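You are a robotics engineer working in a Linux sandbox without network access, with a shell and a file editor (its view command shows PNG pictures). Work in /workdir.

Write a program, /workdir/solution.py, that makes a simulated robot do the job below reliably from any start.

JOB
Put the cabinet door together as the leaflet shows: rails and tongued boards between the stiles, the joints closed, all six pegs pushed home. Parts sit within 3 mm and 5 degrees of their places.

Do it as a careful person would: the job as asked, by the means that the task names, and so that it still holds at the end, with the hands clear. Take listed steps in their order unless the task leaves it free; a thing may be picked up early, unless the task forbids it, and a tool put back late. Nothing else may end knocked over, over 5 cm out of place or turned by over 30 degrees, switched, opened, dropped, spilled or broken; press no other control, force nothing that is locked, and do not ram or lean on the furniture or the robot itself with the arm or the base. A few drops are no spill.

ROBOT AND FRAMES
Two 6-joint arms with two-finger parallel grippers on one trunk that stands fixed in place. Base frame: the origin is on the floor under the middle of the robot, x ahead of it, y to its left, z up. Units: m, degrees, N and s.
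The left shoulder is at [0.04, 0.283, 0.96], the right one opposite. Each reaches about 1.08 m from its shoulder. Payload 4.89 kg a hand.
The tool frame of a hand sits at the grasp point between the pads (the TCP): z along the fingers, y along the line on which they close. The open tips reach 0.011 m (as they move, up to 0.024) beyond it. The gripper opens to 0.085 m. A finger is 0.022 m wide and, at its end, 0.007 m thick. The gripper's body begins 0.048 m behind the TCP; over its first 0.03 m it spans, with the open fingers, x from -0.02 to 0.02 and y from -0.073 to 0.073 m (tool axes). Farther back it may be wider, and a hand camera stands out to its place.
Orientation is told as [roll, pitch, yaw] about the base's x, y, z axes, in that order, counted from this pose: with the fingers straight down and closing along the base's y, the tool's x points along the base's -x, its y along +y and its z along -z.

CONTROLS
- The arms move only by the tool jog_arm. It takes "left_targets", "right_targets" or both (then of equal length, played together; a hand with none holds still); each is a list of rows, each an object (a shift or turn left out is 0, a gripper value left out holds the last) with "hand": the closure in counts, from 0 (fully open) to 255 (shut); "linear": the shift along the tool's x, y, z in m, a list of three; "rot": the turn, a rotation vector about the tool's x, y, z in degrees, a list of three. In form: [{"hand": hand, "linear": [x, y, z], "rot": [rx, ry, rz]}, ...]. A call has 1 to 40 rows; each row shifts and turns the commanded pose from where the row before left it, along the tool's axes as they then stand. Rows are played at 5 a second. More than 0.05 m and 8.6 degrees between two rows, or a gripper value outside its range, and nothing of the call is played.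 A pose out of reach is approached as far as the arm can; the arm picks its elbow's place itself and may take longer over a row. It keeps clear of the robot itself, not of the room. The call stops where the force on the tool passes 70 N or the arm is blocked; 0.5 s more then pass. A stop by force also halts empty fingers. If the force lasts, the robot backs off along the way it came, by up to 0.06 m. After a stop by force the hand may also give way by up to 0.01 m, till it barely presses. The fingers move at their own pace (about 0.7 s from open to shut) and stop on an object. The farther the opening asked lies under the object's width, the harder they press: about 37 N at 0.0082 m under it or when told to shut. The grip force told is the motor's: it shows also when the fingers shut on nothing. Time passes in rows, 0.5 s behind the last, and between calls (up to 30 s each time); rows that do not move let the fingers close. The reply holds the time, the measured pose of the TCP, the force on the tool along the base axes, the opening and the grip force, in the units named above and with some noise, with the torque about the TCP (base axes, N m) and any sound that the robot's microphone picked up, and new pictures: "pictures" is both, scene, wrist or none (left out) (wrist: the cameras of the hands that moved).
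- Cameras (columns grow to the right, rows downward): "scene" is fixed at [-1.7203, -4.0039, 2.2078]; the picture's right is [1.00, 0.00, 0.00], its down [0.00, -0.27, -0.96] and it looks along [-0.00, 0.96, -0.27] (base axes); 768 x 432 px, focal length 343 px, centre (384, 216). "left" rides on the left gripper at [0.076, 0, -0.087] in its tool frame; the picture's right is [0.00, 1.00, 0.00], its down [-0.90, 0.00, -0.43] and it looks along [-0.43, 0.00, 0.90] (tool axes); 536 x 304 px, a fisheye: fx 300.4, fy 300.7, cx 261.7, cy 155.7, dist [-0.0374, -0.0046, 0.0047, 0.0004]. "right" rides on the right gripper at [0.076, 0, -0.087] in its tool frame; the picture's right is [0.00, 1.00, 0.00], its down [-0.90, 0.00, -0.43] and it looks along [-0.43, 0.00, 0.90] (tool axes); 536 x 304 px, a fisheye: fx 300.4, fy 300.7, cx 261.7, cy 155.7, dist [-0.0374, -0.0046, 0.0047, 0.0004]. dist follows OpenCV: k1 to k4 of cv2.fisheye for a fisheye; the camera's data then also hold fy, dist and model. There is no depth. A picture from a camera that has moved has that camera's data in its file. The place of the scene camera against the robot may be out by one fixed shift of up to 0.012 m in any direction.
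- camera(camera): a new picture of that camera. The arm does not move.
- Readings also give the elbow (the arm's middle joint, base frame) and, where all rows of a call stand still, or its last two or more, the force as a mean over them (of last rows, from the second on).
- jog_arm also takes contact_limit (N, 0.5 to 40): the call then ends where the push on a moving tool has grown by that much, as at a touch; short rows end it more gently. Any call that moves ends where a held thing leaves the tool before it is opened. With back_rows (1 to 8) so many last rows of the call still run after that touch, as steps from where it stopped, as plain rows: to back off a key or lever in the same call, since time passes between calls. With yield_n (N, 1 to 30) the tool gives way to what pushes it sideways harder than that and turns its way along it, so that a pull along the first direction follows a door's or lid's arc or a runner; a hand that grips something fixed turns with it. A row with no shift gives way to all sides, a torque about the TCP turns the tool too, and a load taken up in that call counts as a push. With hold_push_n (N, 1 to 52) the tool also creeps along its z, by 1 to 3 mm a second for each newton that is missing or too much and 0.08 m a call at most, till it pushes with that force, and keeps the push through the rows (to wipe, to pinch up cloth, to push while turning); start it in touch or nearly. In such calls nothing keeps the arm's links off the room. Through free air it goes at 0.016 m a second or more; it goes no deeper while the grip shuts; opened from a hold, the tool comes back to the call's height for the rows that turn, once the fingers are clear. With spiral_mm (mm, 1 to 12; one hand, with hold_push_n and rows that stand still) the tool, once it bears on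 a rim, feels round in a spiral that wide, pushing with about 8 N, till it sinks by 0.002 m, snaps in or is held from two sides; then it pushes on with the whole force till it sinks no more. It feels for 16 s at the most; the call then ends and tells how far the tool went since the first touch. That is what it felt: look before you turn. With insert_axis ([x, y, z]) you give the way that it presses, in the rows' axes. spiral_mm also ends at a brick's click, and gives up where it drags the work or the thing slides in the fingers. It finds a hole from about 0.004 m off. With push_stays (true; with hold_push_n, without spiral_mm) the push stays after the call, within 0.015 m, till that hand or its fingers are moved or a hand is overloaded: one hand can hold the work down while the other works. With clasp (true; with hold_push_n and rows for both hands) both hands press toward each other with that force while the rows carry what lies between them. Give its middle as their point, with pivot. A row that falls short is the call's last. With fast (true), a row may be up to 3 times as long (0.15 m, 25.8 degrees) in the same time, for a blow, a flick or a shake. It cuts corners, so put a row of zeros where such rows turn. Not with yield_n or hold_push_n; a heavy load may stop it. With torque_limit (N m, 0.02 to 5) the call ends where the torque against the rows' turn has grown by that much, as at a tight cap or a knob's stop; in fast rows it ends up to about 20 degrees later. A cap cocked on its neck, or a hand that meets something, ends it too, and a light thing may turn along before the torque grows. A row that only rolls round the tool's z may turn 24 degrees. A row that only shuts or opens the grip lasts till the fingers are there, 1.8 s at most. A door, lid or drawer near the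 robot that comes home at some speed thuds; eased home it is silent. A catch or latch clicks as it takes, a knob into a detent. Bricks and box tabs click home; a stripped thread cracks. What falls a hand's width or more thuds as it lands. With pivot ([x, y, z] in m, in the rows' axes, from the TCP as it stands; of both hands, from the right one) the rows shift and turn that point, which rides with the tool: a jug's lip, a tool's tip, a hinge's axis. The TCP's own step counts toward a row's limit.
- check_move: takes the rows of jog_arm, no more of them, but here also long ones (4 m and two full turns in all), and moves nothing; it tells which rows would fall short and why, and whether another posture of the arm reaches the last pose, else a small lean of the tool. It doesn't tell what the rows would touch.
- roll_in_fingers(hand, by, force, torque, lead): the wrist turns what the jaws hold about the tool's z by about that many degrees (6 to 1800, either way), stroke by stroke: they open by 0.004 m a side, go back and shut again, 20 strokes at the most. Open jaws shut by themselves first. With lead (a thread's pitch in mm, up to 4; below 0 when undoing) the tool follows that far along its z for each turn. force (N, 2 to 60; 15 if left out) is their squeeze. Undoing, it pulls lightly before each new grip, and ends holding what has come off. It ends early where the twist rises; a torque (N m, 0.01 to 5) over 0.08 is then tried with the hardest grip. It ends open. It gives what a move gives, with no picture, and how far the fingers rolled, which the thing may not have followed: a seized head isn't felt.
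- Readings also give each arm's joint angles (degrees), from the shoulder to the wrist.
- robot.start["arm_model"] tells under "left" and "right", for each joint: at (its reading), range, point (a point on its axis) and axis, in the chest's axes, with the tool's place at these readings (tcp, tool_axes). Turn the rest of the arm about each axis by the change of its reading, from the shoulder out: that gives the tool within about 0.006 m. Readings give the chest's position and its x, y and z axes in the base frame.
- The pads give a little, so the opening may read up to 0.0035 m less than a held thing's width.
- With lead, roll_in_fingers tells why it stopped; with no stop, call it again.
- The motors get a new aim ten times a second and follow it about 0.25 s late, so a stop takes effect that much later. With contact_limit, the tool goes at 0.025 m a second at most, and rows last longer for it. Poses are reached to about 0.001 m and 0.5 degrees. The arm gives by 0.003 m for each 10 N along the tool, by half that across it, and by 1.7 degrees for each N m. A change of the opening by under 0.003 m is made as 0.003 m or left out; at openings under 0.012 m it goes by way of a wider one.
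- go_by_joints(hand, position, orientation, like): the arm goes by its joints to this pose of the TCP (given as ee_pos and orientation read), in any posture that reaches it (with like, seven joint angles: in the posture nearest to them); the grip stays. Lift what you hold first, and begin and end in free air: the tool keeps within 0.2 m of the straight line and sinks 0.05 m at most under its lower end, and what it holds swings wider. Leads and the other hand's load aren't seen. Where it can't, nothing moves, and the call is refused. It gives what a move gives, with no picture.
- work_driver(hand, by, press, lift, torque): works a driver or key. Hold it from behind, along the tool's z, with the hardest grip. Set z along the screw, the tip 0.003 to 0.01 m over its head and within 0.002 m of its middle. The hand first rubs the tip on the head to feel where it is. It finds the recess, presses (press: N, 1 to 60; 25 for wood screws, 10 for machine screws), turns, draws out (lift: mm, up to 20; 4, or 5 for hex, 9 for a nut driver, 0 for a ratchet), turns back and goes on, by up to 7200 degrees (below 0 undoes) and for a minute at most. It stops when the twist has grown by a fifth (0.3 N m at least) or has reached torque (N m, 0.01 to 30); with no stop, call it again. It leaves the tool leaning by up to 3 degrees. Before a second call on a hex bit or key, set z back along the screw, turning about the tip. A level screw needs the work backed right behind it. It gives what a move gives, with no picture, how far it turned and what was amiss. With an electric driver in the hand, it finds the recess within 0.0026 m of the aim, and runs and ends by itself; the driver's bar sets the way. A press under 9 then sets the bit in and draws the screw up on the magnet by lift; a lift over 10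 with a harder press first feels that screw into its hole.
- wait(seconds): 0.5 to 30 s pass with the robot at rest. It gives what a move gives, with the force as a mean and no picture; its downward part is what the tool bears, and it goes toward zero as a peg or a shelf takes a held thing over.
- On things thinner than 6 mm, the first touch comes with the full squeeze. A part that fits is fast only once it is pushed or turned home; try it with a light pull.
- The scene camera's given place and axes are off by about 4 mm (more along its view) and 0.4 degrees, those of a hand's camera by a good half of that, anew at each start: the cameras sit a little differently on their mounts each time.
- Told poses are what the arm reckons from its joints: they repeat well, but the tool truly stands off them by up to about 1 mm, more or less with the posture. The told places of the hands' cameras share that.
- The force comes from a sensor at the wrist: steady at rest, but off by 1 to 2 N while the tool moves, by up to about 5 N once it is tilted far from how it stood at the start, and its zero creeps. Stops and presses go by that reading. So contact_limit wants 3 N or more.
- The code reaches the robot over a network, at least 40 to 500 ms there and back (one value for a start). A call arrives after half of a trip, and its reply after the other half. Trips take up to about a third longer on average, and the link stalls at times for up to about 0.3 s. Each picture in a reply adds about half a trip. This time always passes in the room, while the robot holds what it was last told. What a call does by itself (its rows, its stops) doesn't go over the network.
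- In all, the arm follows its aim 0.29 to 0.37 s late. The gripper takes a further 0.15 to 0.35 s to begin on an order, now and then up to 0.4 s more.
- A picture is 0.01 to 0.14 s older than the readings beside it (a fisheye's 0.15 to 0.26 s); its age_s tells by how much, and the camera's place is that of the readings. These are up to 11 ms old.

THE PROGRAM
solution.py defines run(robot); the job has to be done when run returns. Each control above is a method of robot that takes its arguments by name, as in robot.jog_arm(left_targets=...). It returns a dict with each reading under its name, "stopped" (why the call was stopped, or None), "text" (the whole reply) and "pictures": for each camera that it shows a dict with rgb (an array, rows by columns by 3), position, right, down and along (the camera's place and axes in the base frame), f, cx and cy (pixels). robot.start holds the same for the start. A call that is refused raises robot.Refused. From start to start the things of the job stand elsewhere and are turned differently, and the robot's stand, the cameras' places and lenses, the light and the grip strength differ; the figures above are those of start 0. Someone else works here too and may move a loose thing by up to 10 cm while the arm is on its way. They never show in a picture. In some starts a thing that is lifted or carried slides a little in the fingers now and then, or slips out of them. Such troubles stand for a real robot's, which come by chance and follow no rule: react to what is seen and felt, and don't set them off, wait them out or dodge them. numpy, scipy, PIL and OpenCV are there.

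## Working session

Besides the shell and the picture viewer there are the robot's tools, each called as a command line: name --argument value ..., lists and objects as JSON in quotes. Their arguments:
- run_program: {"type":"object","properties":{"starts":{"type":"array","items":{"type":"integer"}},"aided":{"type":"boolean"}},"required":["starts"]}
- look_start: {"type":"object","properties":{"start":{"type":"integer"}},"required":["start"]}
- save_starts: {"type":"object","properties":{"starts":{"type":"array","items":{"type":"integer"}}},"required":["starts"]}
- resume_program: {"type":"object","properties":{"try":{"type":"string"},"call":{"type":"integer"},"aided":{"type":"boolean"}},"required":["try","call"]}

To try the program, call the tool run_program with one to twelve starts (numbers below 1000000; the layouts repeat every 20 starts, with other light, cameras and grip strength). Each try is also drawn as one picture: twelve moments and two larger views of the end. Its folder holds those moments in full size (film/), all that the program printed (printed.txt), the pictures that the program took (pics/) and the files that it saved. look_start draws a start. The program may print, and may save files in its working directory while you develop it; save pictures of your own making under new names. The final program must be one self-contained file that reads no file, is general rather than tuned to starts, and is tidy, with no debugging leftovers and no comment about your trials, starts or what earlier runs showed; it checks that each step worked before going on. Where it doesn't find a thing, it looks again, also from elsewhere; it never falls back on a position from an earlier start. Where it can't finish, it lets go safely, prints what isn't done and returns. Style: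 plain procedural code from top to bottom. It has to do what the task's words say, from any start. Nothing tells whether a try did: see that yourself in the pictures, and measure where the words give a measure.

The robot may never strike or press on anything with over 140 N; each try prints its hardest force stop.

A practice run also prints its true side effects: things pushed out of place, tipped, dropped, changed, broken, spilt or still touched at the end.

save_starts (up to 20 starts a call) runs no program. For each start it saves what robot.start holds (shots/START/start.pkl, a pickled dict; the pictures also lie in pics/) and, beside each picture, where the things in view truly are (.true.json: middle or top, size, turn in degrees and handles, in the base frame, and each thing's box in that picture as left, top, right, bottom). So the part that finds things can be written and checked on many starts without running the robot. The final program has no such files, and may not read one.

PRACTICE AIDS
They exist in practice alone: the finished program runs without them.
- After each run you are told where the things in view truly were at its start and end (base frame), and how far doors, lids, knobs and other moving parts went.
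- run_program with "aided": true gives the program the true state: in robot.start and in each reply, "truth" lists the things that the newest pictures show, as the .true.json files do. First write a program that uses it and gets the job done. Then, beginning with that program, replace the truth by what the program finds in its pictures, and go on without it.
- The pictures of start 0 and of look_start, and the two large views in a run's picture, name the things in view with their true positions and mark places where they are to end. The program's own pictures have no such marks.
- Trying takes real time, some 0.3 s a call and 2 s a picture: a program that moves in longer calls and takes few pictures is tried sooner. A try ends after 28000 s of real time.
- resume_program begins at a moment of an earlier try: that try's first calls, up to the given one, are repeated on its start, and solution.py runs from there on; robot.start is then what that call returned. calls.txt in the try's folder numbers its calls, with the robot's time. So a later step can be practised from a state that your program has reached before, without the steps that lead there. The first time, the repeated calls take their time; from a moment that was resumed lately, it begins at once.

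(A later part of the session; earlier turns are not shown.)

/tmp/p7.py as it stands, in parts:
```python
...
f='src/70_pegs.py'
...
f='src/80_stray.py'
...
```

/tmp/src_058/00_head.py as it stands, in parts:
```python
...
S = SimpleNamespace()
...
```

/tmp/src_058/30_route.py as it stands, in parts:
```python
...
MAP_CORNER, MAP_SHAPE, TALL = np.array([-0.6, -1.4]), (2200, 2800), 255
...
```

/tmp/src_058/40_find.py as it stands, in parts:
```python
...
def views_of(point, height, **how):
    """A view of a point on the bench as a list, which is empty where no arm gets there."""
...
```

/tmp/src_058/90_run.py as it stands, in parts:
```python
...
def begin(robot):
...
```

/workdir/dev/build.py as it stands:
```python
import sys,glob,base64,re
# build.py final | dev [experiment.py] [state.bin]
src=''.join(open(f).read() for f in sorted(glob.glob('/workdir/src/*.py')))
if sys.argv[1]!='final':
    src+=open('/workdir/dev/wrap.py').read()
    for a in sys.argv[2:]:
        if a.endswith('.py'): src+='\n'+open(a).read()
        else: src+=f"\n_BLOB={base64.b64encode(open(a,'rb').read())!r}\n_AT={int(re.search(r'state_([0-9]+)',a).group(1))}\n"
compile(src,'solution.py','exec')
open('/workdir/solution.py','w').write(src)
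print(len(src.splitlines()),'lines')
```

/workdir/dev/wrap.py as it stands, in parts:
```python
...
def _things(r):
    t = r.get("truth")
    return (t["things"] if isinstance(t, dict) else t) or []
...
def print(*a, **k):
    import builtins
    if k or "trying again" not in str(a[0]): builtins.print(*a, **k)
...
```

View /workdir/runs/059_start238/film.png

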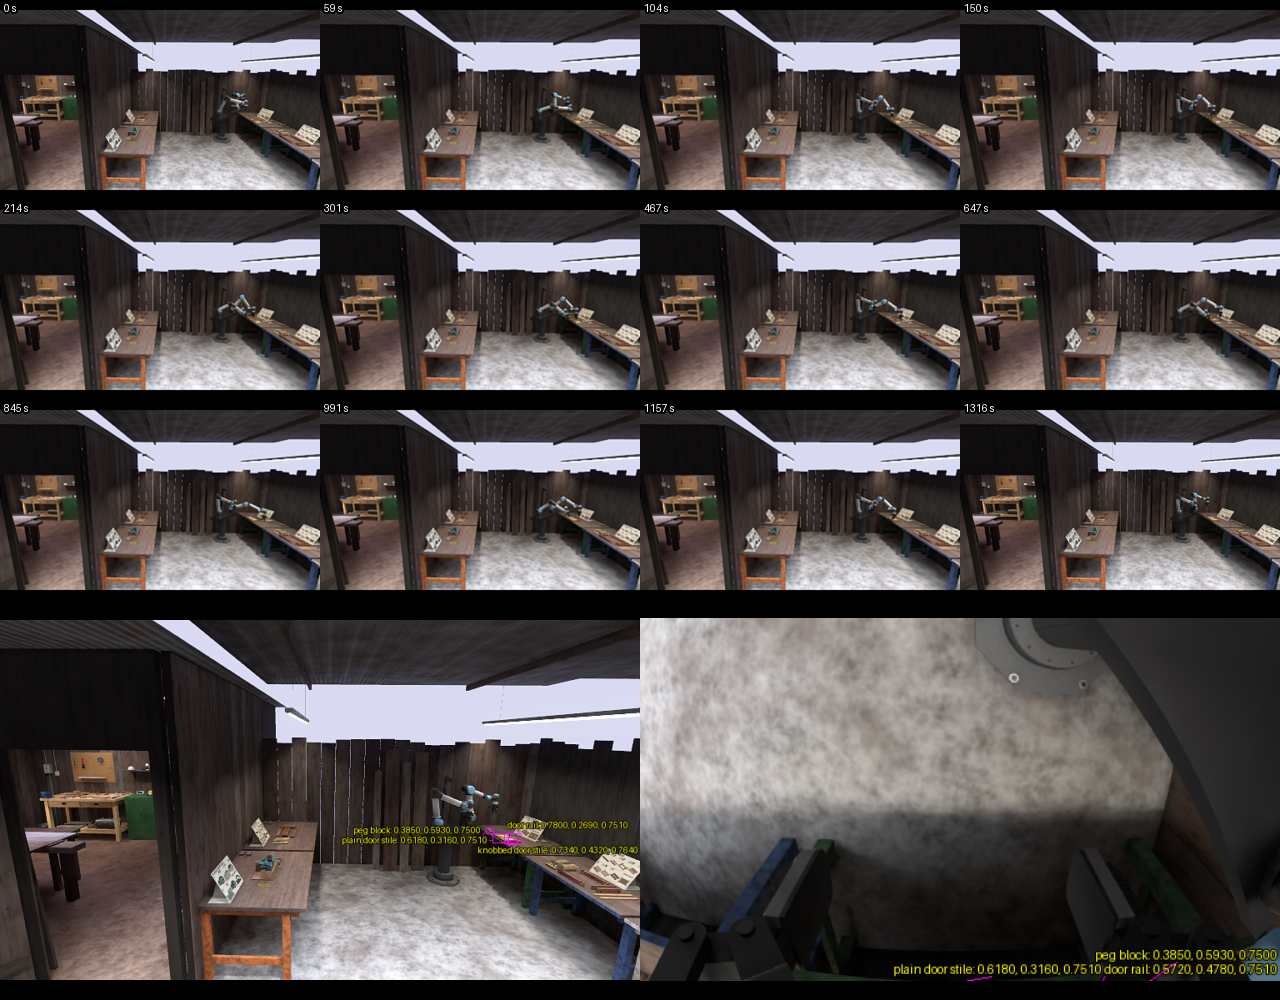

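```bash
cd /workdir && ls runs/059_start238/pics | tail -12; ls runs/059_start238/pics | wc -l; cat dev/sheet.py; tail -30 runs/059_start238/calls.txt; sed -n '/^def assemble/,$p' solution.py
```

```text
627_left.json
627_left.png
634_left.json
634_left.png
653_left.json
653_left.png
661_left.json
661_left.png
680_left.json
680_left.png
687_left.json
687_left.png
238
import sys,glob,cv2,numpy as np,json
run,a,b=sys.argv[1],int(sys.argv[2]),int(sys.argv[3]); step=int(sys.argv[4]) if len(sys.argv)>4 else 1
fs=sorted([f for f in glob.glob(f'/workdir/runs/{run}/pics/*.png') if not f.endswith('scene.png') and not f.split('/')[-1].startswith('000')],key=lambda f:int(f.split('/')[-1].split('_')[0]))
calls=[l.split() for l in open(f'/workdir/runs/{run}/calls.txt') if 'camera' in l]
print(len(fs),len(calls))
ims=[]
for f,c in list(zip(fs,calls)):
    if a<=int(c[0])<=b:
        im=cv2.resize(cv2.imread(f)[::-1,::-1],(357,202),interpolation=cv2.INTER_AREA).copy()
        cv2.putText(im,f"{c[0]} {c[1]}s {f.split('/')[-1][:-4]}",(4,14),0,0.45,(0,255,0),1); ims.append(im)
ims=ims[::step]
while len(ims)%4: ims.append(np.zeros_like(ims[0]))
cv2.imwrite('/tmp/sheet.png',np.vstack([np.hstack(ims[i:i+4]) for i in range(0,len(ims),4)])); print(len(ims))
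621 1257.2 s jog_arm
622 1259.8 s jog_arm
623 1263.6 s jog_arm
624 1263.8 s camera
625 1265.7 s jog_arm
626 1269.8 s jog_arm
627 1270.8 s jog_arm
628 1272.2 s jog_arm
629 1274.3 s jog_arm
630 1279.3 s jog_arm
631 1279.5 s camera
632 1283.7 s jog_arm
633 1284.7 s jog_arm
634 1286.2 s jog_arm
635 1287.2 s jog_arm
636 1289.0 s jog_arm
637 1291.1 s jog_arm
638 1292.1 s jog_arm
639 1293.6 s jog_arm
640 1295.2 s jog_arm
641 1297.0 s jog_arm
642 1300.2 s jog_arm
643 1301.6 s jog_arm
644 1303.0 s jog_arm
645 1304.5 s jog_arm
646 1306.0 s jog_arm
647 1307.4 s jog_arm
648 1308.6 s jog_arm
649 1311.3 s jog_arm
650 1315.5 s jog_arm
def assemble():
    try:
        survey()
    except Trouble as trouble:
        print(f"{trouble}; looking again")
        survey()
    choose_site()
    attempt(lay_stile)
    while S.steps:
        kind, seat = S.steps[0]
        attempt(fit_part, kind, seat)
        S.steps.pop(0)
        if kind == "board" and abs(seat[0]) < 0.07:
            attempt(square_rails)
    while S.holes:
        attempt(set_peg, S.holes[0])
        S.holes.pop(0)


def run(robot):
    begin(robot)
    try:
        assemble()
        print("The door is together, and all six pegs are home.")
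    except (Trouble, robot.Refused) as trouble:
        kinds = [kind for kind, _ in S.steps] + ["peg"] * len(S.holes)
        print(f"Stopped: {trouble}. Not fitted:", ", ".join(f"{kinds.count(kind)} x {kind}" for kind in dict.fromkeys(kinds)))
        free_hands()
    for hand in HANDS:
        with contextlib.suppress(Trouble):
            park(hand)
```

```bash
cd /workdir && cat src/70_pegs.py
```

```text
# ---------------------------------------------------------------- pegs

PEG_HOLES = [(x, y) for y in (HOLE_Y, 0.164 - HOLE_Y) for x in JOINTS]
STILE_TOP, HOLE_DEPTH, PEG_OPENING = 0.022, 0.019, 0.021
# Where the tip of a peg feels for its hole, along the tool's x and y.
FEELING = np.array([(0, 0), (1.7, 0), (-1.7, 0), (0, 1.6), (0, -1.6), (2, 1.8), (-2, -1.8), (2, -1.8), (-2, 1.8),
                    (3.6, 0), (-3.6, 0), (5.5, 0), (-5.5, 0)]) / 1000


def standing_pose(top, yaw):
    """The pose of a peg that stands with its top at this point."""
    x, y, z = top + PEG_WIDTH / 2 * heading(yaw) - PEG_LENGTH / 2 * UP
    return np.array([x, y, yaw, z - S.bench, -np.pi / 2, 0])


def peg_grasp(lean):
    """The tool's pose, in a peg's frame, that takes it by its top end with the fingers so far off its axis."""
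    frame = tool_frame(np.zeros(3), 0, lean)
    frame[:3, 3] = -0.007 * UP - frame[:3, 2] * (finger_reach(PEG_WIDTH) - 0.006)
    return np.linalg.inv(part_frame(standing_pose(np.zeros(3), 0))) @ frame


def over_peg(hand, top, grasp):
    """The tool's pose at a standing peg, turned away from its arm."""
    return part_frame(standing_pose(top, bearing(top - ARM_BASE[hand]))) @ grasp


def slot_top(slot):
    return to_world(parts_of("peg block")[0].pose, [slot, 0, PEG_TOP_IN_BLOCK])


def hole_top(hole, depth):
    """Where the top of a peg is that sits so deep in a hole."""
    return to_world(S.door.pose, [*hole, STILE_TOP + PEG_LENGTH - depth])


def free_spot(hand):
    """A spot on the bench, with room all round it, that is near the door and handy for a hand."""
    barred = cv2.dilate(height_map(S.parts) | S.off_bench, np.ones((121, 121)))
    spots = spots_for(new_part("peg", (0, 0, 0)), barred, 0)[:, :2]
    costs = np.linalg.norm(spots - S.hub[:2], axis=1) + 2 * np.linalg.norm(spots - ARM_BASE[hand][:2], axis=1)
    return np.array([*spots[costs.argmin()], S.bench])


def plan_peg(hole, tops):
    """The hand, the number of one of these standing pegs and the grasp with which it gets to a hole most nearly upright."""
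    for lean in np.arange(0, 45, 5) * DEGREE:
        grasp, options = peg_grasp(lean), []
        for hand, (i, top) in itertools.product(HANDS, enumerate(tops)):
            frames = np.array([over_peg(hand, point, grasp) for point in (top, hole_top(hole, 0))])
            room = min(slack(hand, frames).min(), slack(hand, shifted(frames, HOVER * UP)).min())
            options.append((min(room, 0.03), -np.linalg.norm(top - hole_top(hole, 0)), hand, i))
        room, _, hand, i = max(options)
        if room > 0.008:
            return hand, i, grasp
    raise Trouble("no arm gets from the peg to the hole")


def nip(hand, width):
    """Shuts the fingers on the loose peg, and checks that they have it."""
    set_fingers(hand, SHUT)
    if abs(opening(hand) - SIZE[S.peg.kind][1]) > 0.003:
        let_go(hand, width)
        raise Trouble("the fingers missed the peg")
    take_hold(hand, S.peg, np.linalg.inv(part_frame(S.peg.pose)) @ tool_pose(hand))


def take_peg(hand, top, grasp):
    """Takes a standing peg, over which the hand is, by its top. It counts as loose until it sits in a hole."""
    S.peg = new_part("peg", standing_pose(top, bearing(top - ARM_BASE[hand])))
    frame = part_frame(S.peg.pose) @ grasp
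    close_in(hand, frame, PEG_OPENING)
    land(hand, frame)
    nip(hand, PEG_OPENING)


def put_peg(hand, pose):
    """Sets the held peg down on the bench."""
    target = part_frame(pose) @ S.held[hand].grasp
    travel(hand, shifted(target, 0.025 * UP))
    touch_down(hand, target)
    S.peg.pose = pose
    let_go(hand, SIZE[S.peg.kind][1] + 0.011)


def draw_peg(hole):
    """Draws a peg for this hole out of the block."""
    block, (hand, i, grasp) = parts_of("peg block")[0], plan_peg(hole, [slot_top(slot) for slot in S.slots])
    hover_over(block, hand, over_peg(hand, slot_top(S.slots[i]), grasp))
    del block.boxes[1 + i]
    take_peg(hand, slot_top(S.slots.pop(i)), grasp)
    follow(hand, line(hand, S.aim[hand], shifted(S.aim[hand], 0.02 * UP), 0.004), None)


def probe(hand, frame):
    """Bears down lightly with the held peg from just over a pose, and tells how far below that pose it got."""
    go(hand, shifted(frame, 0.003 * UP), 0.006)
    land(hand, shifted(frame, 0.003 * UP))
    go(hand, shifted(frame, -0.0052 * UP), 0.002)
    depth = frame[2, 3] - tool_pose(hand)[2, 3]
    if depth < 0.0013:
        go(hand, shifted(frame, 0.003 * UP), 0.004)
    return depth


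def start_peg(hand, hole):
    """Takes the held peg to a hole and sets it in as deep as the grip will push it.

    A touch beside the hole tells the height of the rim. If the peg then does not sink, it tries round about.
    If that fails too, the peg is set down, to be taken afresh.
    """
    grasp, beside = S.held[hand].grasp, (hole[0] - np.copysign(0.013, hole[0] + 0.01), hole[1])
    travel(hand, over_peg(hand, hole_top(hole, -0.03), grasp))
    relocate_door([take_view(hand)])
    over_hole = over_peg(hand, hole_top(hole, 0), grasp)
    if touch_down(hand, shifted(over_hole, hole_top(beside, 0) - hole_top(hole, 0))) and holds(hand):
        over_hole[2, 3] = tool_pose(hand)[2, 3]
        go(hand, shifted(S.aim[hand], 0.004 * UP))
        for x, y in FEELING:
            frame = shifted(over_hole, turn(bearing(over_hole[:3, 1])) @ [y, x, 0])
            if holds(hand) and probe(hand, frame) >= 0.0013 and holds(hand):
                go(hand, shifted(frame, (0.002 - HOLE_DEPTH) * UP), 0.002, contact_limit=15)
                S.peg, S.peg_shift = None, (tool_pose(hand) - over_hole)[:3, 3] * [1, 1, 0]
                S.door.boxes.append(post(*hole, 0.006, STILE_TOP + PEG_LENGTH))
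                go(hand, shifted(S.aim[hand], (tool_pose(hand) - S.aim[hand])[2, 3] * UP))
                return let_go(hand, PEG_OPENING)
    follow(hand, line(hand, S.aim[hand], shifted(S.aim[hand], 0.03 * UP), 0.006), None)
    spot = free_spot(hand)
    put_peg(hand, standing_pose(spot + PEG_LENGTH * UP, bearing(spot - ARM_BASE[hand])))
    raise Trouble("the peg did not find its hole")


def press_peg(hole, force):
    """Finds a peg's top with the shut finger tips, pushes straight down on it, and tells how deep it then sits."""
    top, options = hole_top(hole, 0) + S.peg_shift, []
    for lean, hand in itertools.product((0, 14, 22, 30), sorted(HANDS, key=lambda h: np.linalg.norm(top - S.aim[h][:3, 3]))):
        toward = bearing(top - ARM_BASE[hand])
        frame = tip_pose(top, toward, lean * DEGREE, toward)
        options.append((min(slack(hand, frame), slack(hand, shifted(frame, HOVER * UP)), 0.01), hand, frame))
    _, hand, frame = max(options, key=lambda option: option[0])
    travel(hand, shifted(frame, 0.005 * UP), SHUT)
    idle, shift = tool_force(hand), np.zeros(3)
    go(hand, shifted(frame, -(HOLE_DEPTH + 0.005) * UP), 0.002, contact_limit=4)
    for _ in range(16):
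        push, (*drift, height) = tool_force(hand) - idle, (tool_pose(hand) - frame)[:3, 3]
        if push[2] > force - 3 or height < -HOLE_DEPTH - 0.003 or np.hypot(*drift) > 0.0035:
            break
        shift[:2] += 0.00015 * push[:2] - 0.7 * np.array(drift)
        shift[2] = (S.aim[hand] - frame)[2, 3] - 0.0005 * min(force - push[2], 12)
        go(hand, shifted(frame, shift), 0.003)
    relaxed = shifted(frame, height * UP)
    move(hand, line(hand, S.aim[hand], relaxed, 0.006) + line(hand, relaxed, shifted(frame, 0.02 * UP), 0.01))
    return -height
```

```bash
cd /workdir && cat src/80_stray.py | sed -n '/^def set_peg/,$p'; grep -n "def set_peg" -A45 src/*.py | head -90
```

```text
src/90_run.py:3:def set_peg(hole):
src/90_run.py-4-    """Puts a peg into a hole and pushes it home."""
src/90_run.py-5-    if S.peg_shift is None:
src/90_run.py-6-        if not any(S.held.values()):
src/90_run.py-7-            (fetch_peg if S.peg else draw_peg)(hole)
src/90_run.py-8-        start_peg(max(HANDS, key=holds), hole)
src/90_run.py-9-    depth = press_peg(hole, 50)
src/90_run.py-10-    if not -0.0008 < depth - HOLE_DEPTH < 0.0025:
src/90_run.py-11-        relocate_door(views_of(hole_top(hole, PEG_LENGTH), 0.24))
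src/90_run.py-12-        depth = press_peg(hole, 60)
src/90_run.py-13-    if depth < HOLE_DEPTH - 0.0025:
src/90_run.py-14-        raise Trouble("the peg is not home")
src/90_run.py-15-    S.peg_shift = None
src/90_run.py-16-    del S.door.boxes[-1]
src/90_run.py-17-    if depth > HOLE_DEPTH + 0.0025:
src/90_run.py-18-        S.peg = new_part("peg", compose(S.door.pose, (*hole, 0)))
src/90_run.py-19-        raise Trouble("the peg has come out of its hole")
src/90_run.py-20-    S.door.boxes.append(post(*hole, 0.006, STILE_TOP + PEG_LENGTH - depth))
src/90_run.py-21-
src/90_run.py-22-
src/90_run.py-23-def begin(robot):
src/90_run.py-24-    S.robot, S.reading = robot, robot.start
src/90_run.py-25-    S.bench, S.mount = 0.74, {hand: np.zeros(6) for hand in HANDS}
src/90_run.py-26-    S.aim, S.doubt, S.held, S.backing = {}, {}, {hand: None for hand in HANDS}, None
src/90_run.py-27-    for hand in HANDS:
src/90_run.py-28-        reset_aim(hand)
src/90_run.py-29-    S.ahead = bearing(S.aim["left"][:3, 3] + S.aim["right"][:3, 3])
src/90_run.py-30-    S.hub, S.middle = (depth * heading(S.ahead) + S.bench * UP for depth in (0.6, 0.82))
src/90_run.py-31-    S.obstacles, S.wall = np.zeros(MAP_SHAPE, np.uint8), np.inf
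src/90_run.py-32-    S.parts = [new_part(kind, (0, 0, 0)) for kind in COUNT for _ in range(COUNT[kind])]
src/90_run.py-33-    for part in S.parts:
src/90_run.py-34-        part.lost = True
src/90_run.py-35-    S.door = parts_of("plain stile")[0]
src/90_run.py-36-    S.steps = [(kind, seat) for kind in SEATS for seat in SEATS[kind]]
src/90_run.py-37-    S.slots, S.holes, S.peg, S.peg_shift = list(SLOTS), list(PEG_HOLES), None, None
src/90_run.py-38-
src/90_run.py-39-
src/90_run.py-40-def free_hands(keep=()):
src/90_run.py-41-    """Notes what has slipped, sets down what is still held unless it is of a kind to keep, and takes the hands off the door."""
src/90_run.py-42-    for hand, held in S.held.items():
src/90_run.py-43-        if held and not (holds(hand) and held.part.kind in keep):
src/90_run.py-44-            held.part.pose, held.part.lost, held.part.fallen = pose_in_hand(hand), True, True
src/90_run.py-45-            if holds(hand):
src/90_run.py-46-                height = transform(S.aim[hand], held.points)[:, 2].min() - S.bench
src/90_run.py-47-                go(hand, shifted(S.aim[hand], -height * UP), 0.004, contact_limit=7)
src/90_run.py-48-                let_go(hand, opening(hand) + 0.01)
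```

```bash
cd /workdir && cat > dev/last.py <<'E'
import sys,glob,cv2,numpy as np
ims=[]
for d in sorted(glob.glob(f'/workdir/runs/{sys.argv[1]}_start*')):
    fs=sorted([f for f in glob.glob(d+'/pics/*.png') if not f.endswith('scene.png')],key=lambda f:int(f.split('/')[-1].split('_')[0]))
    im=cv2.imread(fs[-1])[::-1,::-1].copy()
    cv2.putText(im,d[-3:]+' '+fs[-1].split('/')[-1],(4,14),0,0.5,(0,255,0),1); ims.append(im)
while len(ims)%3: ims.append(np.zeros_like(ims[0]))
cv2.imwrite('/tmp/sheet.png',np.vstack([np.hstack(ims[i:i+3]) for i in range(0,len(ims),3)]))
E
python3 dev/last.py 059
```

```text
(no output)
```

View /tmp/sheet.png

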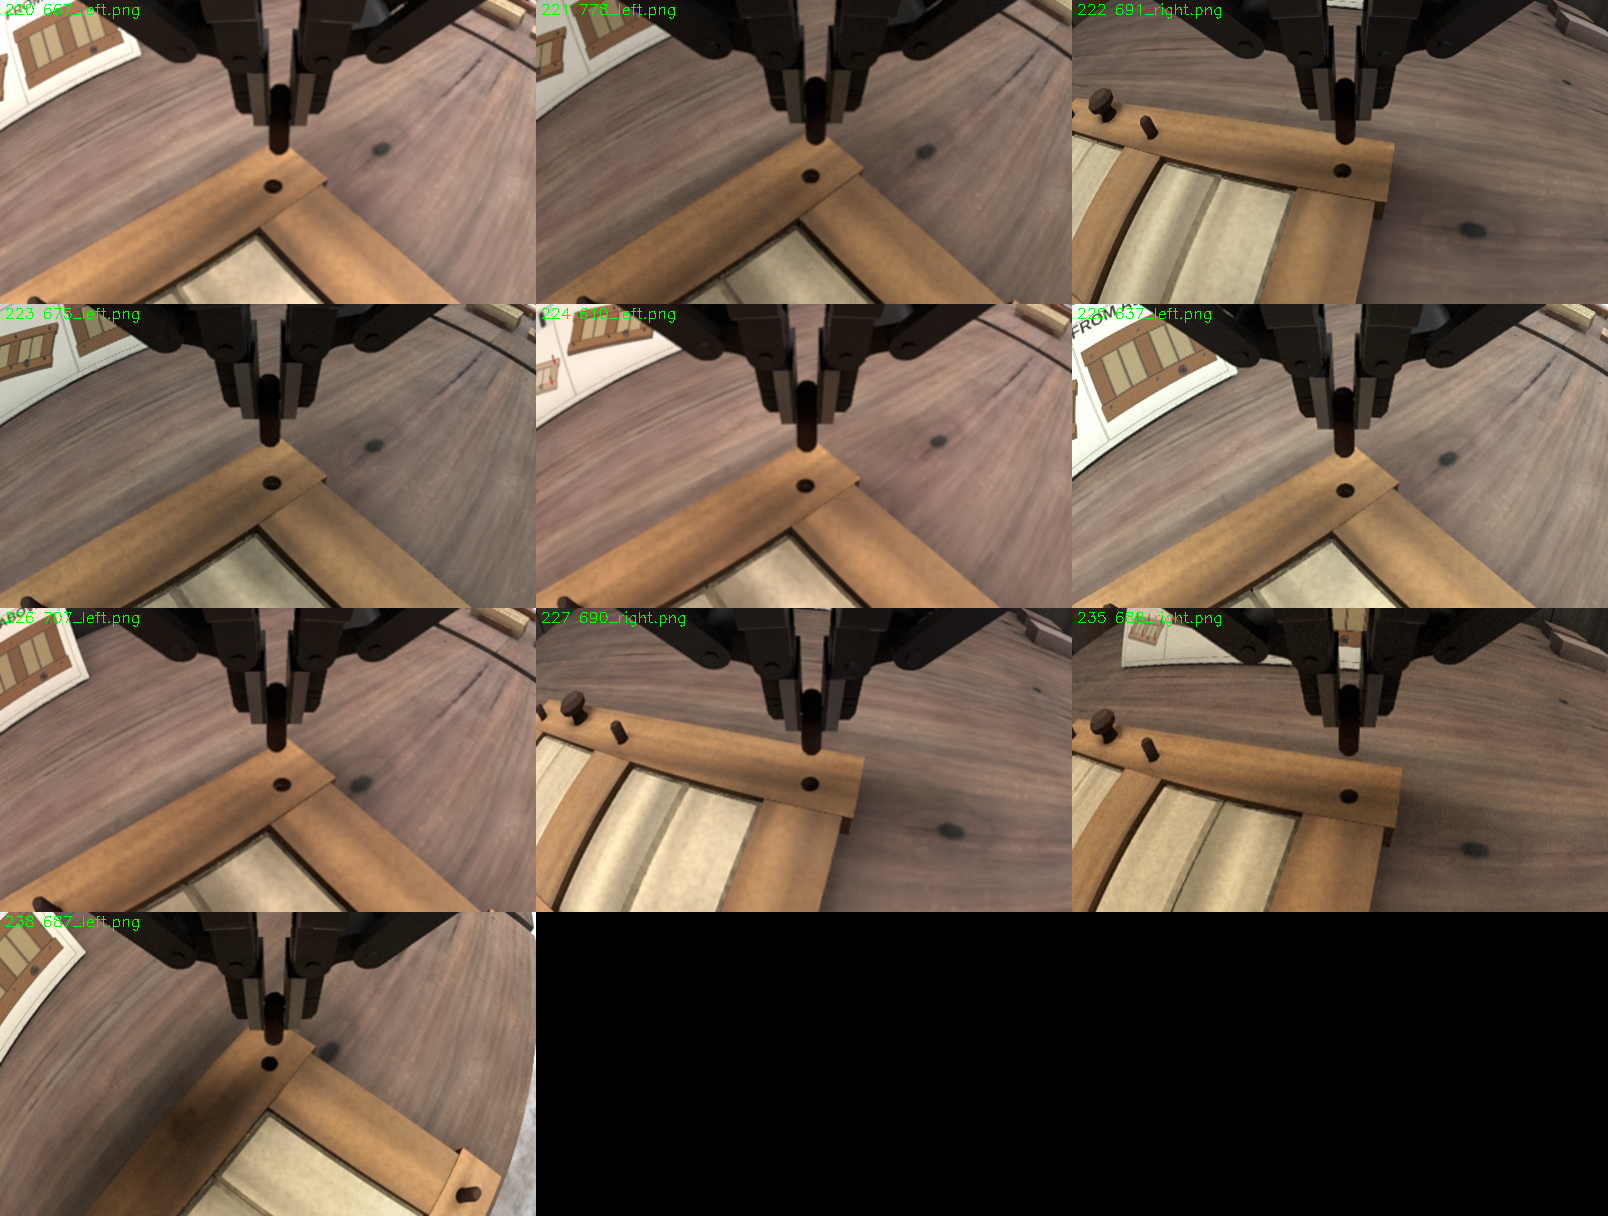

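```bash
cd /workdir && cat runs/059_start225/printed.txt; python3 dev/sheet.py 059_start225 430 601; cat dev/wrap.py; cat dev/e12.py
```

```text
the peg slipped out of the fingers; trying again
The door is together, and all six pegs are home.
98 98
20


# ======== dev wrapper ========
import pickle as _pk, traceback as _tb, sys as _sys, time as _time, zlib as _z, base64 as _b64
np.set_printoptions(precision=4, suppress=True, linewidth=220)
_LOG = open("log.txt", "w")
_N = [0]
def _log(*a):
    print(*a, file=_LOG); _LOG.flush()
def _stack():
    f, names = _sys._getframe(2), []
    while f:
        if f.f_code.co_filename == _stack.__code__.co_filename and not f.f_code.co_name.startswith(("_", "<")) and f.f_code.co_name not in ("run", "move", "go", "call"):
            names.append(f.f_code.co_name)
        f = f.f_back
    return ">".join(names[::-1][-4:])
_KIND = {'plain door stile':'plain stile','knobbed door stile':'knobbed stile','door rail':'rail','tongued board':'board','peg block':'peg block'}
_TRUTH = []
def _things(r):
    t = r.get("truth")
    return (t["things"] if isinstance(t, dict) else t) or []
def _terr(part):
    c = [t for t in _TRUTH if _KIND.get(t["name"]) == part.kind]
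    if not c: return None
    t = min(c, key=lambda t: np.linalg.norm(part.pose[:2] - t["centre"][:2]))
    yaw = np.radians(t["yaw"] + {'plain stile':180,'rail':90,'board':90}.get(part.kind, 0))
    e = relative([*t["centre"][:2], yaw], part.pose)
    return "(%.1f %.1f %.1f)" % (e[0]*1000, e[1]*1000, np.degrees(wrap(e[2], 2*np.pi if "stile" in part.kind else np.pi)))
class _Proxy:
    def __init__(s, r): s.r = r; s.start = r.start; s.Refused = r.Refused
    def __getattr__(s, name):
        def call(**k):
            _N[0] += 1
            opts = {a: b for a, b in k.items() if not a.endswith("_targets")}
            try:
                r = getattr(s.r, name)(**k)
            except s.r.Refused as e:
                _log(_N[0], _stack(), name, "REFUSED", e); raise
            if name == "camera":
                _TRUTH[:] = _things(r)
                _log(_N[0], _stack(), "camera", k["camera"])
                return r
            hs = [a[:-8] for a in k if a.endswith("_targets")] or [k.get("hand", "left")]
            notes = [l[:230] for l in r["text"].split("\n") if l.strip() and not l.startswith(("time", "left_", "right_", "chest", "right joints", "left joints", "head"))]
            h = hs[0]; o = OTHER[h]
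            if h + "_ee_pos" in r:
                _log(_N[0], f"t={r['time']:.0f}", _stack(), h[0].upper(), len(k.get(h + "_targets", [])), opts or "", r[h + "_ee_pos"], r[h + "_orientation"], "F", r[h + "_contact_force"], "w", r[h + "_gripper_width"], ("g%.0f" % r[h + "_gripper_force"]) if abs(r[h + "_gripper_force"]) > 1 else "",
                     ("oF", r[o + "_contact_force"], r[o + "_ee_pos"][2]) if np.linalg.norm(r[o + "_contact_force"]) > 4 else "", notes or "")
            else:
                _log(_N[0], _stack(), name, notes)
            return r
        return call
_match0 = match
def match(views, part, others):
    out = _match0(views, part, others)
    if _sys._getframe(1).f_code.co_name not in ("search", "relocate", "fit_fallen") or out[0] > 0.75:
        _log("     match", _sys._getframe(1).f_code.co_name, part.kind, np.round([part.pose[0], part.pose[1], np.degrees(wrap(part.pose[2]))], 4).tolist(), "%.2f %.2f" % out, _terr(part) or "")
    return out
_init0 = Trouble.__init__
def _tinit(s, *a):
    _log("  !! TROUBLE", _stack(), *a); _init0(s, *a)
Trouble.__init__ = _tinit
def _save(name):
    d = {k: v for k, v in vars(S).items() if k not in ("robot",)}
    d["reading"] = {k: v for k, v in S.reading.items() if k not in ("pictures", "truth")}
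    ids = {}
    def enc(v):
        if isinstance(v, Part): return ("__part__", ids.setdefault(id(v), len(ids)), dict(vars(v)))
        if type(v) is list: return [enc(x) for x in v]
        return v
    open(f"state_{_N[0]:04d}_{name}.bin", "wb").write(_z.compress(_pk.dumps({k: enc(v) for k, v in d.items()})))
    _log("== saved", name, _N[0])
def _load(robot, blob, n):
    made = {}
    def dec(v):
        if type(v) is tuple and len(v) == 3 and type(v[0]) is str and v[0] == "__part__": return made.setdefault(v[1], Part(**v[2]))
        if type(v) is list: return [dec(x) for x in v]
        return v
    for k, v in _pk.loads(_z.decompress(_b64.b64decode(blob))).items(): setattr(S, k, dec(v))
    S.wall = getattr(S, "wall", np.inf); S.robot = robot; _N[0] = n; S.backing = getattr(S, 'backing', None); S.slots = getattr(S, 'slots', list(SLOTS))
    for p in S.parts:
        if p is not S.door and p.kind != "peg block": p.boxes = boxes_of(p.kind); p.points, p.normals = outline_of(p.kind)
_run0 = run
def run(robot):
    t = _time.time()
    if "_BLOB" in globals(): _resume()
    try:
        (_main if "_main" in globals() else _run0)(_Proxy(robot))
    except Exception:
        _log(_tb.format_exc()); print(_tb.format_exc()[-200:])
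    print("calls", _N[0], "real", round(_time.time() - t))
_se0 = seat_error
def seat_error(part, seat):
    e = _se0(part, seat)
    if _sys._getframe(1).f_code.co_name == "fit_part": _log("     seat_error", _sys._getframe(1).f_code.co_name, part.kind, seat[0], "side %.1f out %.1f turn %.2f" % (e[0]*1000, e[1]*1000, np.degrees(e[2])))
    return e
_rel0 = relocate
def relocate(views, part, poses):
    _rel0(views, part, poses)
    sh = _match0(views, part, known_parts())[0]
    if sh <= 0.75: _log("     relocate weak", part.kind, "%.2f" % sh, _terr(part) or "")
    if part is S.door and len(parts_of("rail")) == 0 and not part.lost:
        st = new_part("plain stile", part.pose); rails = [new_part("rail", compose(st.pose, s)) for s in SEATS["rail"]]
        fit(views, [st], rails); o = []
        for r, s in zip(rails, SEATS["rail"]):
            fit(views, [r], [st] + parts_of("knobbed stile"), reaches=(0.004, 0.003, 0.002, 0.002)); e = relative(part.pose, r.pose) - s
            o.append("%.1f/%.1f" % ((e[0] - 0.076 * e[2]) * 1000, e[1] * 1000))
        _log("     tenons", *o, "door", np.round(relative(S.site, part.pose) * [1000, 1000, 57.3], 1))
_carry0 = carry
def carry(part, plan):
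    _carry0(part, plan)
    e = relative(plan.goal, part.pose) * [1000, 1000, 57.3]
    if np.abs(e).max() > 2: _log("     LAID OFF", part.kind, np.round(e, 1))
_grip0 = grip
def grip(part, plan, alone=True):
    _grip0(part, plan, alone); g = S.held[plan.hand].grasp
    d = np.linalg.inv(plan.grasp) @ g
    _log("     grip", part.kind, plan.hand, "in tool mm", np.round(d[:3, 3] * 1000, 1), "deg", np.round(Rotation.from_matrix(d[:3, :3]).as_rotvec(degrees=True), 2))
    return g
_att0 = attempt
def attempt(step, *details):
    if _N[0] > _SAVED[0] and not any(S.held.values()): _save(step.__name__ + "_" + (str(details[0]).split()[0].strip("(,") if details else "")); _SAVED[0] = _N[0]
    return _att0(step, *details)
_SAVED = [0]
_pp0 = press_peg
def press_peg(hole, f):
    d = _pp0(hole, f); _log("     peg depth %.1f" % (d * 1000), "shift", S.peg_shift * 1000); return d
_pr0 = probe
def probe(hand, frame):
    d = _pr0(hand, frame); _log("     probe %.1f" % (d * 1000)); return d
def print(*a, **k):
    import builtins
    if k or "trying again" not in str(a[0]): builtins.print(*a, **k)
def _resume():
    _b, _s, _c = begin, survey, choose_site
    def b(robot): _load(robot, _BLOB, _AT); S.holes = getattr(S, "holes", list(PEG_HOLES)); S.peg_shift = getattr(S, "peg_shift", None); S.peg = getattr(S, "peg", None); _SAVED[0] = _AT; S.aim or (setattr(S, "reading", robot.start), [reset_aim(h) for h in HANDS])
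    globals().update(begin=b, survey=lambda: None, choose_site=lambda: None)
    if len(_pk.loads(_z.decompress(_b64.b64decode(_BLOB)))["steps"]) < 8: globals().update(lay_stile=lambda: None)
_lp0 = likely_pegs
def likely_pegs(views, centre, radius):
    o = _lp0(views, centre, radius); out = o[0]
    _log("     PEG", radius, "%.2f" % out[0], out[1].round(3), [(t["centre"], t["tilt"]) for t in _TRUTH if t["name"] == "door peg" and np.linalg.norm(out[1][:3] - t["centre"]) < 0.02], "next %.2f" % max([l for l, p in o if np.linalg.norm((p - out[1])[:3]) > 0.03] + [0]))
    return o
_pi0 = pinch
def pinch(plan):
    _log("     PEG plan", S.peg.kind, plan.hand, tool_numbers(plan.hand, part_frame(S.peg.pose) @ plan.grasp)[3:] // DEGREE, "->", tool_numbers(plan.hand, part_frame(plan.goal) @ plan.grasp)[3:] // DEGREE, plan.goal[:2])
    _pi0(plan)
def _drop(hand, frames, k):
    rows, aim = [], S.aim[hand]
    c = int(np.interp(opening(hand) + 0.014, OPENINGS, CLOSURES))
    for i, frame in enumerate(frames[:k + 2]):
        step, aim = np.linalg.inv(aim) @ frame, frame
        rows.append({"linear": step[:3, 3].round(7).tolist(), "rot": Rotation.from_matrix(step[:3, :3]).as_rotvec(degrees=True).round(5).tolist(), **({"hand": c} if i >= k - 2 else {})})
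    S.reading = S.robot.jog_arm(**{hand + "_targets": rows}); reset_aim(hand); S.scene = S.aim[hand][:3, 3] * [1, 1, 0] + S.bench * UP
    opened = S.held[hand]; set_fingers(hand, opening(hand)); set_fingers(hand, SHUT)
    if holds(hand): _log("DROP still held")
    _log("DROP", opened.part.kind, frames[min(k, len(frames) - 1)][:3, 3])
    raise Trouble("dropped")
_ff0 = fit_fallen
def fit_fallen(views, part):
    _save("fallen_%d" % S.parts.index(part)); t = _time.process_time(); o = _ff0(views, part)
    c = [t for t in _TRUTH if _KIND.get(t["name"]) == part.kind]
    _log("     PROP", part.kind, None if o is None else (o * [1, 1, 57.3, 1000, 57.3, 57.3][:len(o)]).round(3), "%.2f" % (0 if o is None else _match0(views, replace(part, pose=o), [])[0]),
         [(t["centre"], t["yaw"], t["tilt"]) for t in c if np.linalg.norm(part.pose[:2] - t["centre"][:2]) < 0.15], "cpu %.0f" % (_time.process_time() - t))
    return o
_mv0 = move
def move(hand, frames, width=None, **options):
    a0 = S.aim[hand]; ok = _mv0(hand, frames, width, **options)
    p = tool_pose(hand); d = (p - frames[-1])[:3, 3] * 1000
    _log("     MISS", ok, d.round(1), Rotation.from_matrix(p[:3, :3] @ frames[-1][:3, :3].T).as_rotvec(degrees=True).round(2), "len %.3f" % np.linalg.norm((frames[-1] - a0)[:3, 3]), "slack %.3f" % slack(hand, np.array(frames)).min(), S.reading["stopped"])
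    return ok
def _main(robot):
    begin(robot); survey()
```

View /tmp/sheet.png

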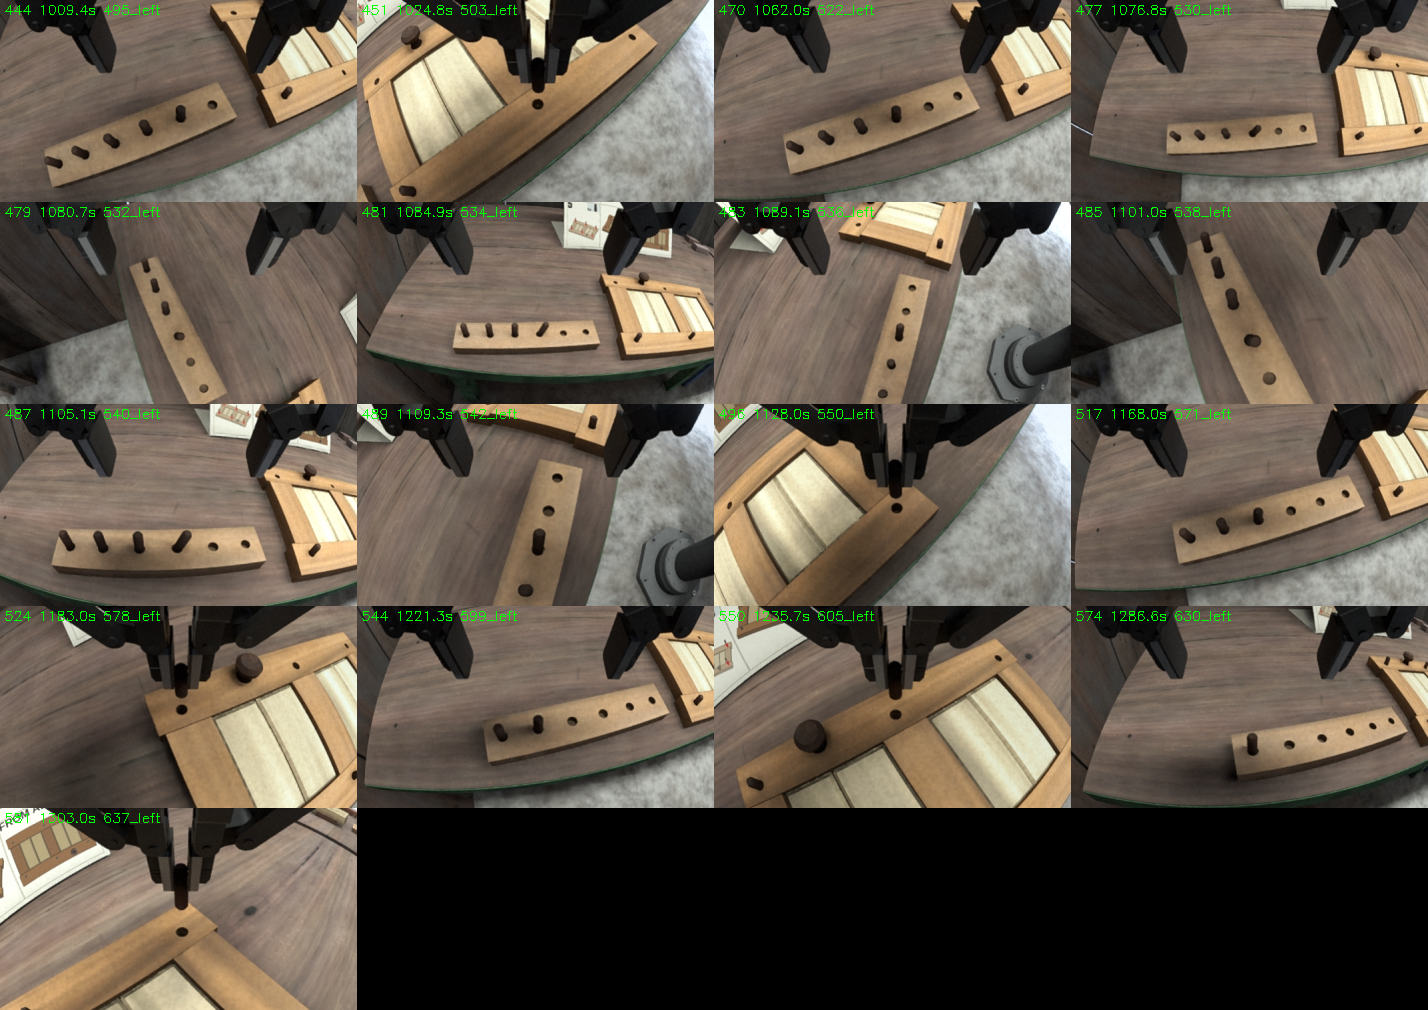

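```bash
cd /workdir && cp solution.py /tmp/final_059.py && grep -n "def views_of" -A32 solution.py; grep -n "^def park" -A16 solution.py; grep -n "^def take_view" -A10 solution.py; for d in runs/059_*; do echo $d $(tail -1 $d/calls.txt); done
```

```text
825:def views_of(point, height, **how):
826-    """A view of a point on the bench as a list, which is empty where no arm gets there."""
827-    found = viewpoint(point, height, **how)
828-    if not found:
829-        return []
830-    travel(*found)
831-    return [take_view(found[0])]
832-
833-
834-def views_around(point, height):
835-    """Views of a point from three sides."""
836-    return [view for swivel, lean in ((70, 0), (0, 20), (-70, 0))
837-            for view in views_of(point, height, swivel=swivel * DEGREE, least_lean=lean)]
838-
839-
840-def plausible(views, part):
841-    """Whether the part could lie at its pose, and a stile has or lacks the knob there as it should."""
842-    if not propped(part) and covered(known_parts(part), to_world(part.pose, part.points - 0.008 * part.normals)).mean() > 0.3:
843-        return False
844-    if not part.kind.endswith("stile"):
845-        return True
846-    shades = shade(views, part, [KNOB, (-KNOB[0], -KNOB[1], KNOB[2])])
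847-    return shades[0] < 0.6 if part.kind == "knobbed stile" else np.all(shades > 0.6)
848-
849-
850-def search(views, centre, radius, least=GOOD_MATCH):
851-    """Looks for all lost parts in these views, the long ones first."""
852-    for kind in COUNT:
853-        lost = [part for part in parts_of(kind) if part.lost and part.offset is None]
854-        if not lost:
855-            continue
856-        free = exposed(lost[0], [part for part in S.parts if part.offset is not None and lost[0] is S.door])
857-        model, finds = replace(lost[0], points=lost[0].points[free], normals=lost[0].normals[free]), []
796:def park(hand):
797-    if np.linalg.norm((S.aim[hand] - home(hand))[:3, 3]) > 0.03:
798-        follow(hand, way_to(hand, home(hand)), OPEN)
799-
800-
801-# ---------------------------------------------------------------- finding the parts
802-
803-CLEAR_SIGHT = np.array([-np.sin(15 * DEGREE), 0, np.cos(15 * DEGREE)])
804-GOOD_MATCH, FAIR_MATCH, POOR_MATCH = 0.6, 0.42, 0.2
805-
806-
807-def take_view(hand):
808-    picture = S.robot.camera(camera=hand)["pictures"][hand]
809-    return make_view(picture, hand, tool_pose(hand), opening(hand))
810-
811-
812-def viewpoint(point, height, hands=HANDS, swivel=0.0, least_lean=0):
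807:def take_view(hand):
808-    picture = S.robot.camera(camera=hand)["pictures"][hand]
809-    return make_view(picture, hand, tool_pose(hand), opening(hand))
810-
811-
812-def viewpoint(point, height, hands=HANDS, swivel=0.0, least_lean=0):
813-    """The hand and the most upright pose from which a camera at this height has a clear sight of a point."""
814-    heights = height_map(S.parts)
815-    hands = sorted(hands, key=lambda hand: np.linalg.norm(point - ARM_BASE[hand]))
816-    for lean, hand in itertools.product(np.arange(least_lean, 45, 8) * DEGREE, hands):
817-        frame = leaning_frame(S.ahead + swivel, lean, bearing(point - ARM_BASE[hand]))
runs/059_start220 630 1267.4 s jog_arm
runs/059_start221 737 1831.8 s jog_arm
runs/059_start222 653 1369.8 s jog_arm
runs/059_start223 640 1242.2 s jog_arm
runs/059_start224 575 1186.4 s jog_arm
runs/059_start225 601 1347.6 s jog_arm
runs/059_start226 682 1385.8 s jog_arm
runs/059_start227 650 1372.3 s jog_arm
runs/059_start235 649 1332.6 s jog_arm
runs/059_start238 650 1315.5 s jog_arm
```

```bash
cd /workdir && cat > dev/e13.py <<'E'
def _main(robot):
    begin(robot)
    st = [t for t in _things(robot.start) if "stile" in t["name"]]
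    c = np.mean([t["centre"] for t in st], 0); c[2] = S.bench
    S.ahead = np.radians([t["yaw"] for t in st if "plain" in t["name"]][0] - 90)
    S.off_bench = np.zeros(MAP_SHAPE, np.uint8)
    v = views_of(c, 0.36)
    for t in _TRUTH:
        if t["name"] == "door peg": print("peg", t["centre"], t.get("tilt"))
E
python3 dev/build.py dev dev/e13.py
```

```text
2257 lines
```

resume_program --try "059_start238" --call 650 --aided true

```text
start 238: the program ran to its end; ended at 1319 s after 2 calls; force stops 0; side effects: none; picture: runs/060_start238/film.png
truly, at the start (base frame, m): plain door stile middle [0.729, 0.521, 0.751], turned -32.0 degrees; knobbed door stile middle [0.648, 0.359, 0.764], turned 114.0 degrees; door rail middle [0.559, 0.658, 0.751], turned -44.0 degrees; door rail middle [0.501, 0.711, 0.751], turned -52.0 degrees; door rail middle [0.478, 0.829, 0.751], turned -47.0 degrees; tongued board middle [0.839, 0.215, 0.749], turned -43.0 degrees; tongued board middle [0.884, 0.142, 0.749], turned -34.0 degrees; tongued board middle [0.98, 0.387, 0.749], turned -39.0 degrees; tongued board middle [1.086, 0.35, 0.749], turned -23.0 degrees; door peg middle [0.337, 0.675, 0.768], turned -60.0 degrees; door peg middle [0.356, 0.642, 0.768], turned -60.0 degrees; door peg middle [0.375, 0.609, 0.768], turned -60.0 degrees; door peg middle [0.394, 0.576, 0.768], turned -60.0 degrees; door peg middle [0.414, 0.543, 0.768], turned -60.0 degrees; door peg middle [0.433, 0.511, 0.768], turned -60.0 degrees; peg block middle [0.385, 0.593, 0.75], turned -60.0 degrees
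truly, at the end (base frame, m): plain door stile middle [0.618, 0.316, 0.751], turned 135.0 degrees; knobbed door stile middle [0.734, 0.432, 0.764], turned 135.0 degrees; door rail middle [0.572, 0.478, 0.751], turned -45.0 degrees; door rail middle [0.676, 0.373, 0.751], turned -45.0 degrees; door rail middle [0.78, 0.269, 0.751], turned -45.0 degrees; tongued board middle [0.746, 0.302, 0.749], turned -45.0 degrees; tongued board middle [0.605, 0.444, 0.749], turned -45.0 degrees; tongued board middle [0.709, 0.339, 0.749], turned -45.0 degrees; tongued board middle [0.642, 0.407, 0.749], turned -45.0 degrees; door peg middle [0.834, 0.322, 0.761], turned -109.0 degrees; door peg middle [0.73, 0.427, 0.761], turned -99.0 degrees; door peg middle [0.626, 0.533, 0.761], turned -109.0 degrees; door peg middle [0.726, 0.215, 0.761], turned -101.0 degrees; door peg middle [0.622, 0.32, 0.761], turned -89.0 degrees; door peg middle [0.518, 0.425, 0.761], turned -73.0 degrees; peg block middle [0.385, 0.593, 0.75], turned -60.0 degrees
peg [0.834, 0.322, 0.761] 0
peg [0.73, 0.427, 0.761] 2
peg [0.626, 0.533, 0.761] 0
peg [0.726, 0.215, 0.761] 1
peg [0.622, 0.32, 0.761] 1
peg [0.518, 0.425, 0.761] 1
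calls 2 real 2
```

resume_program --try "059_start220" --call 630 --aided true

```text
start 220: the program ran to its end; ended at 1271 s after 2 calls; force stops 0; side effects: none; picture: runs/061_start220/film.png
truly, at the start (base frame, m): plain door stile middle [0.88, -0.103, 0.751], turned 120.0 degrees; knobbed door stile middle [0.683, -0.067, 0.764], turned -87.0 degrees; door rail middle [0.935, 0.172, 0.751], turned -89.0 degrees; door rail middle [0.847, 0.244, 0.751], turned -92.0 degrees; door rail middle [0.83, 0.314, 0.751], turned -92.0 degrees; tongued board middle [0.742, -0.325, 0.749], turned -89.0 degrees; tongued board middle [0.753, -0.444, 0.749], turned -91.0 degrees; tongued board middle [0.912, -0.329, 0.749], turned -94.0 degrees; tongued board middle [0.938, -0.42, 0.749], turned -88.0 degrees; door peg middle [0.671, 0.358, 0.768], turned -87.0 degrees; door peg middle [0.673, 0.32, 0.768], turned -87.0 degrees; door peg middle [0.674, 0.282, 0.768], turned -87.0 degrees; door peg middle [0.676, 0.244, 0.768], turned -87.0 degrees; door peg middle [0.678, 0.207, 0.768], turned -87.0 degrees; door peg middle [0.68, 0.169, 0.768], turned -87.0 degrees; peg block middle [0.675, 0.263, 0.75], turned -87.0 degrees
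truly, at the end (base frame, m): plain door stile middle [0.653, -0.055, 0.751], turned 89.0 degrees; knobbed door stile middle [0.818, -0.058, 0.764], turned 89.0 degrees; door rail middle [0.736, -0.057, 0.751], turned -91.0 degrees; door rail middle [0.738, 0.091, 0.751], turned -91.0 degrees; door rail middle [0.733, -0.205, 0.751], turned -91.0 degrees; tongued board middle [0.734, -0.156, 0.749], turned -91.0 degrees; tongued board middle [0.736, -0.008, 0.749], turned 90.0 degrees; tongued board middle [0.735, -0.104, 0.749], turned -91.0 degrees; tongued board middle [0.737, 0.044, 0.749], turned -91.0 degrees; door peg middle [0.809, -0.206, 0.761], turned -121.0 degrees; door peg middle [0.812, -0.058, 0.761], turned -110.0 degrees; door peg middle [0.814, 0.09, 0.761], turned -100.0 degrees; door peg middle [0.657, -0.203, 0.761], turned -119.0 degrees; door peg middle [0.66, -0.056, 0.761], turned -108.0 degrees; door peg middle [0.662, 0.093, 0.761], turned -90.0 degrees; peg block middle [0.675, 0.263, 0.75], turned -87.0 degrees
peg [0.809, -0.206, 0.761] 0
peg [0.812, -0.058, 0.761] 2
peg [0.814, 0.09, 0.761] 1
peg [0.657, -0.203, 0.761] 0
peg [0.66, -0.056, 0.761] 3
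peg [0.662, 0.093, 0.761] 0
calls 2 real 2
```

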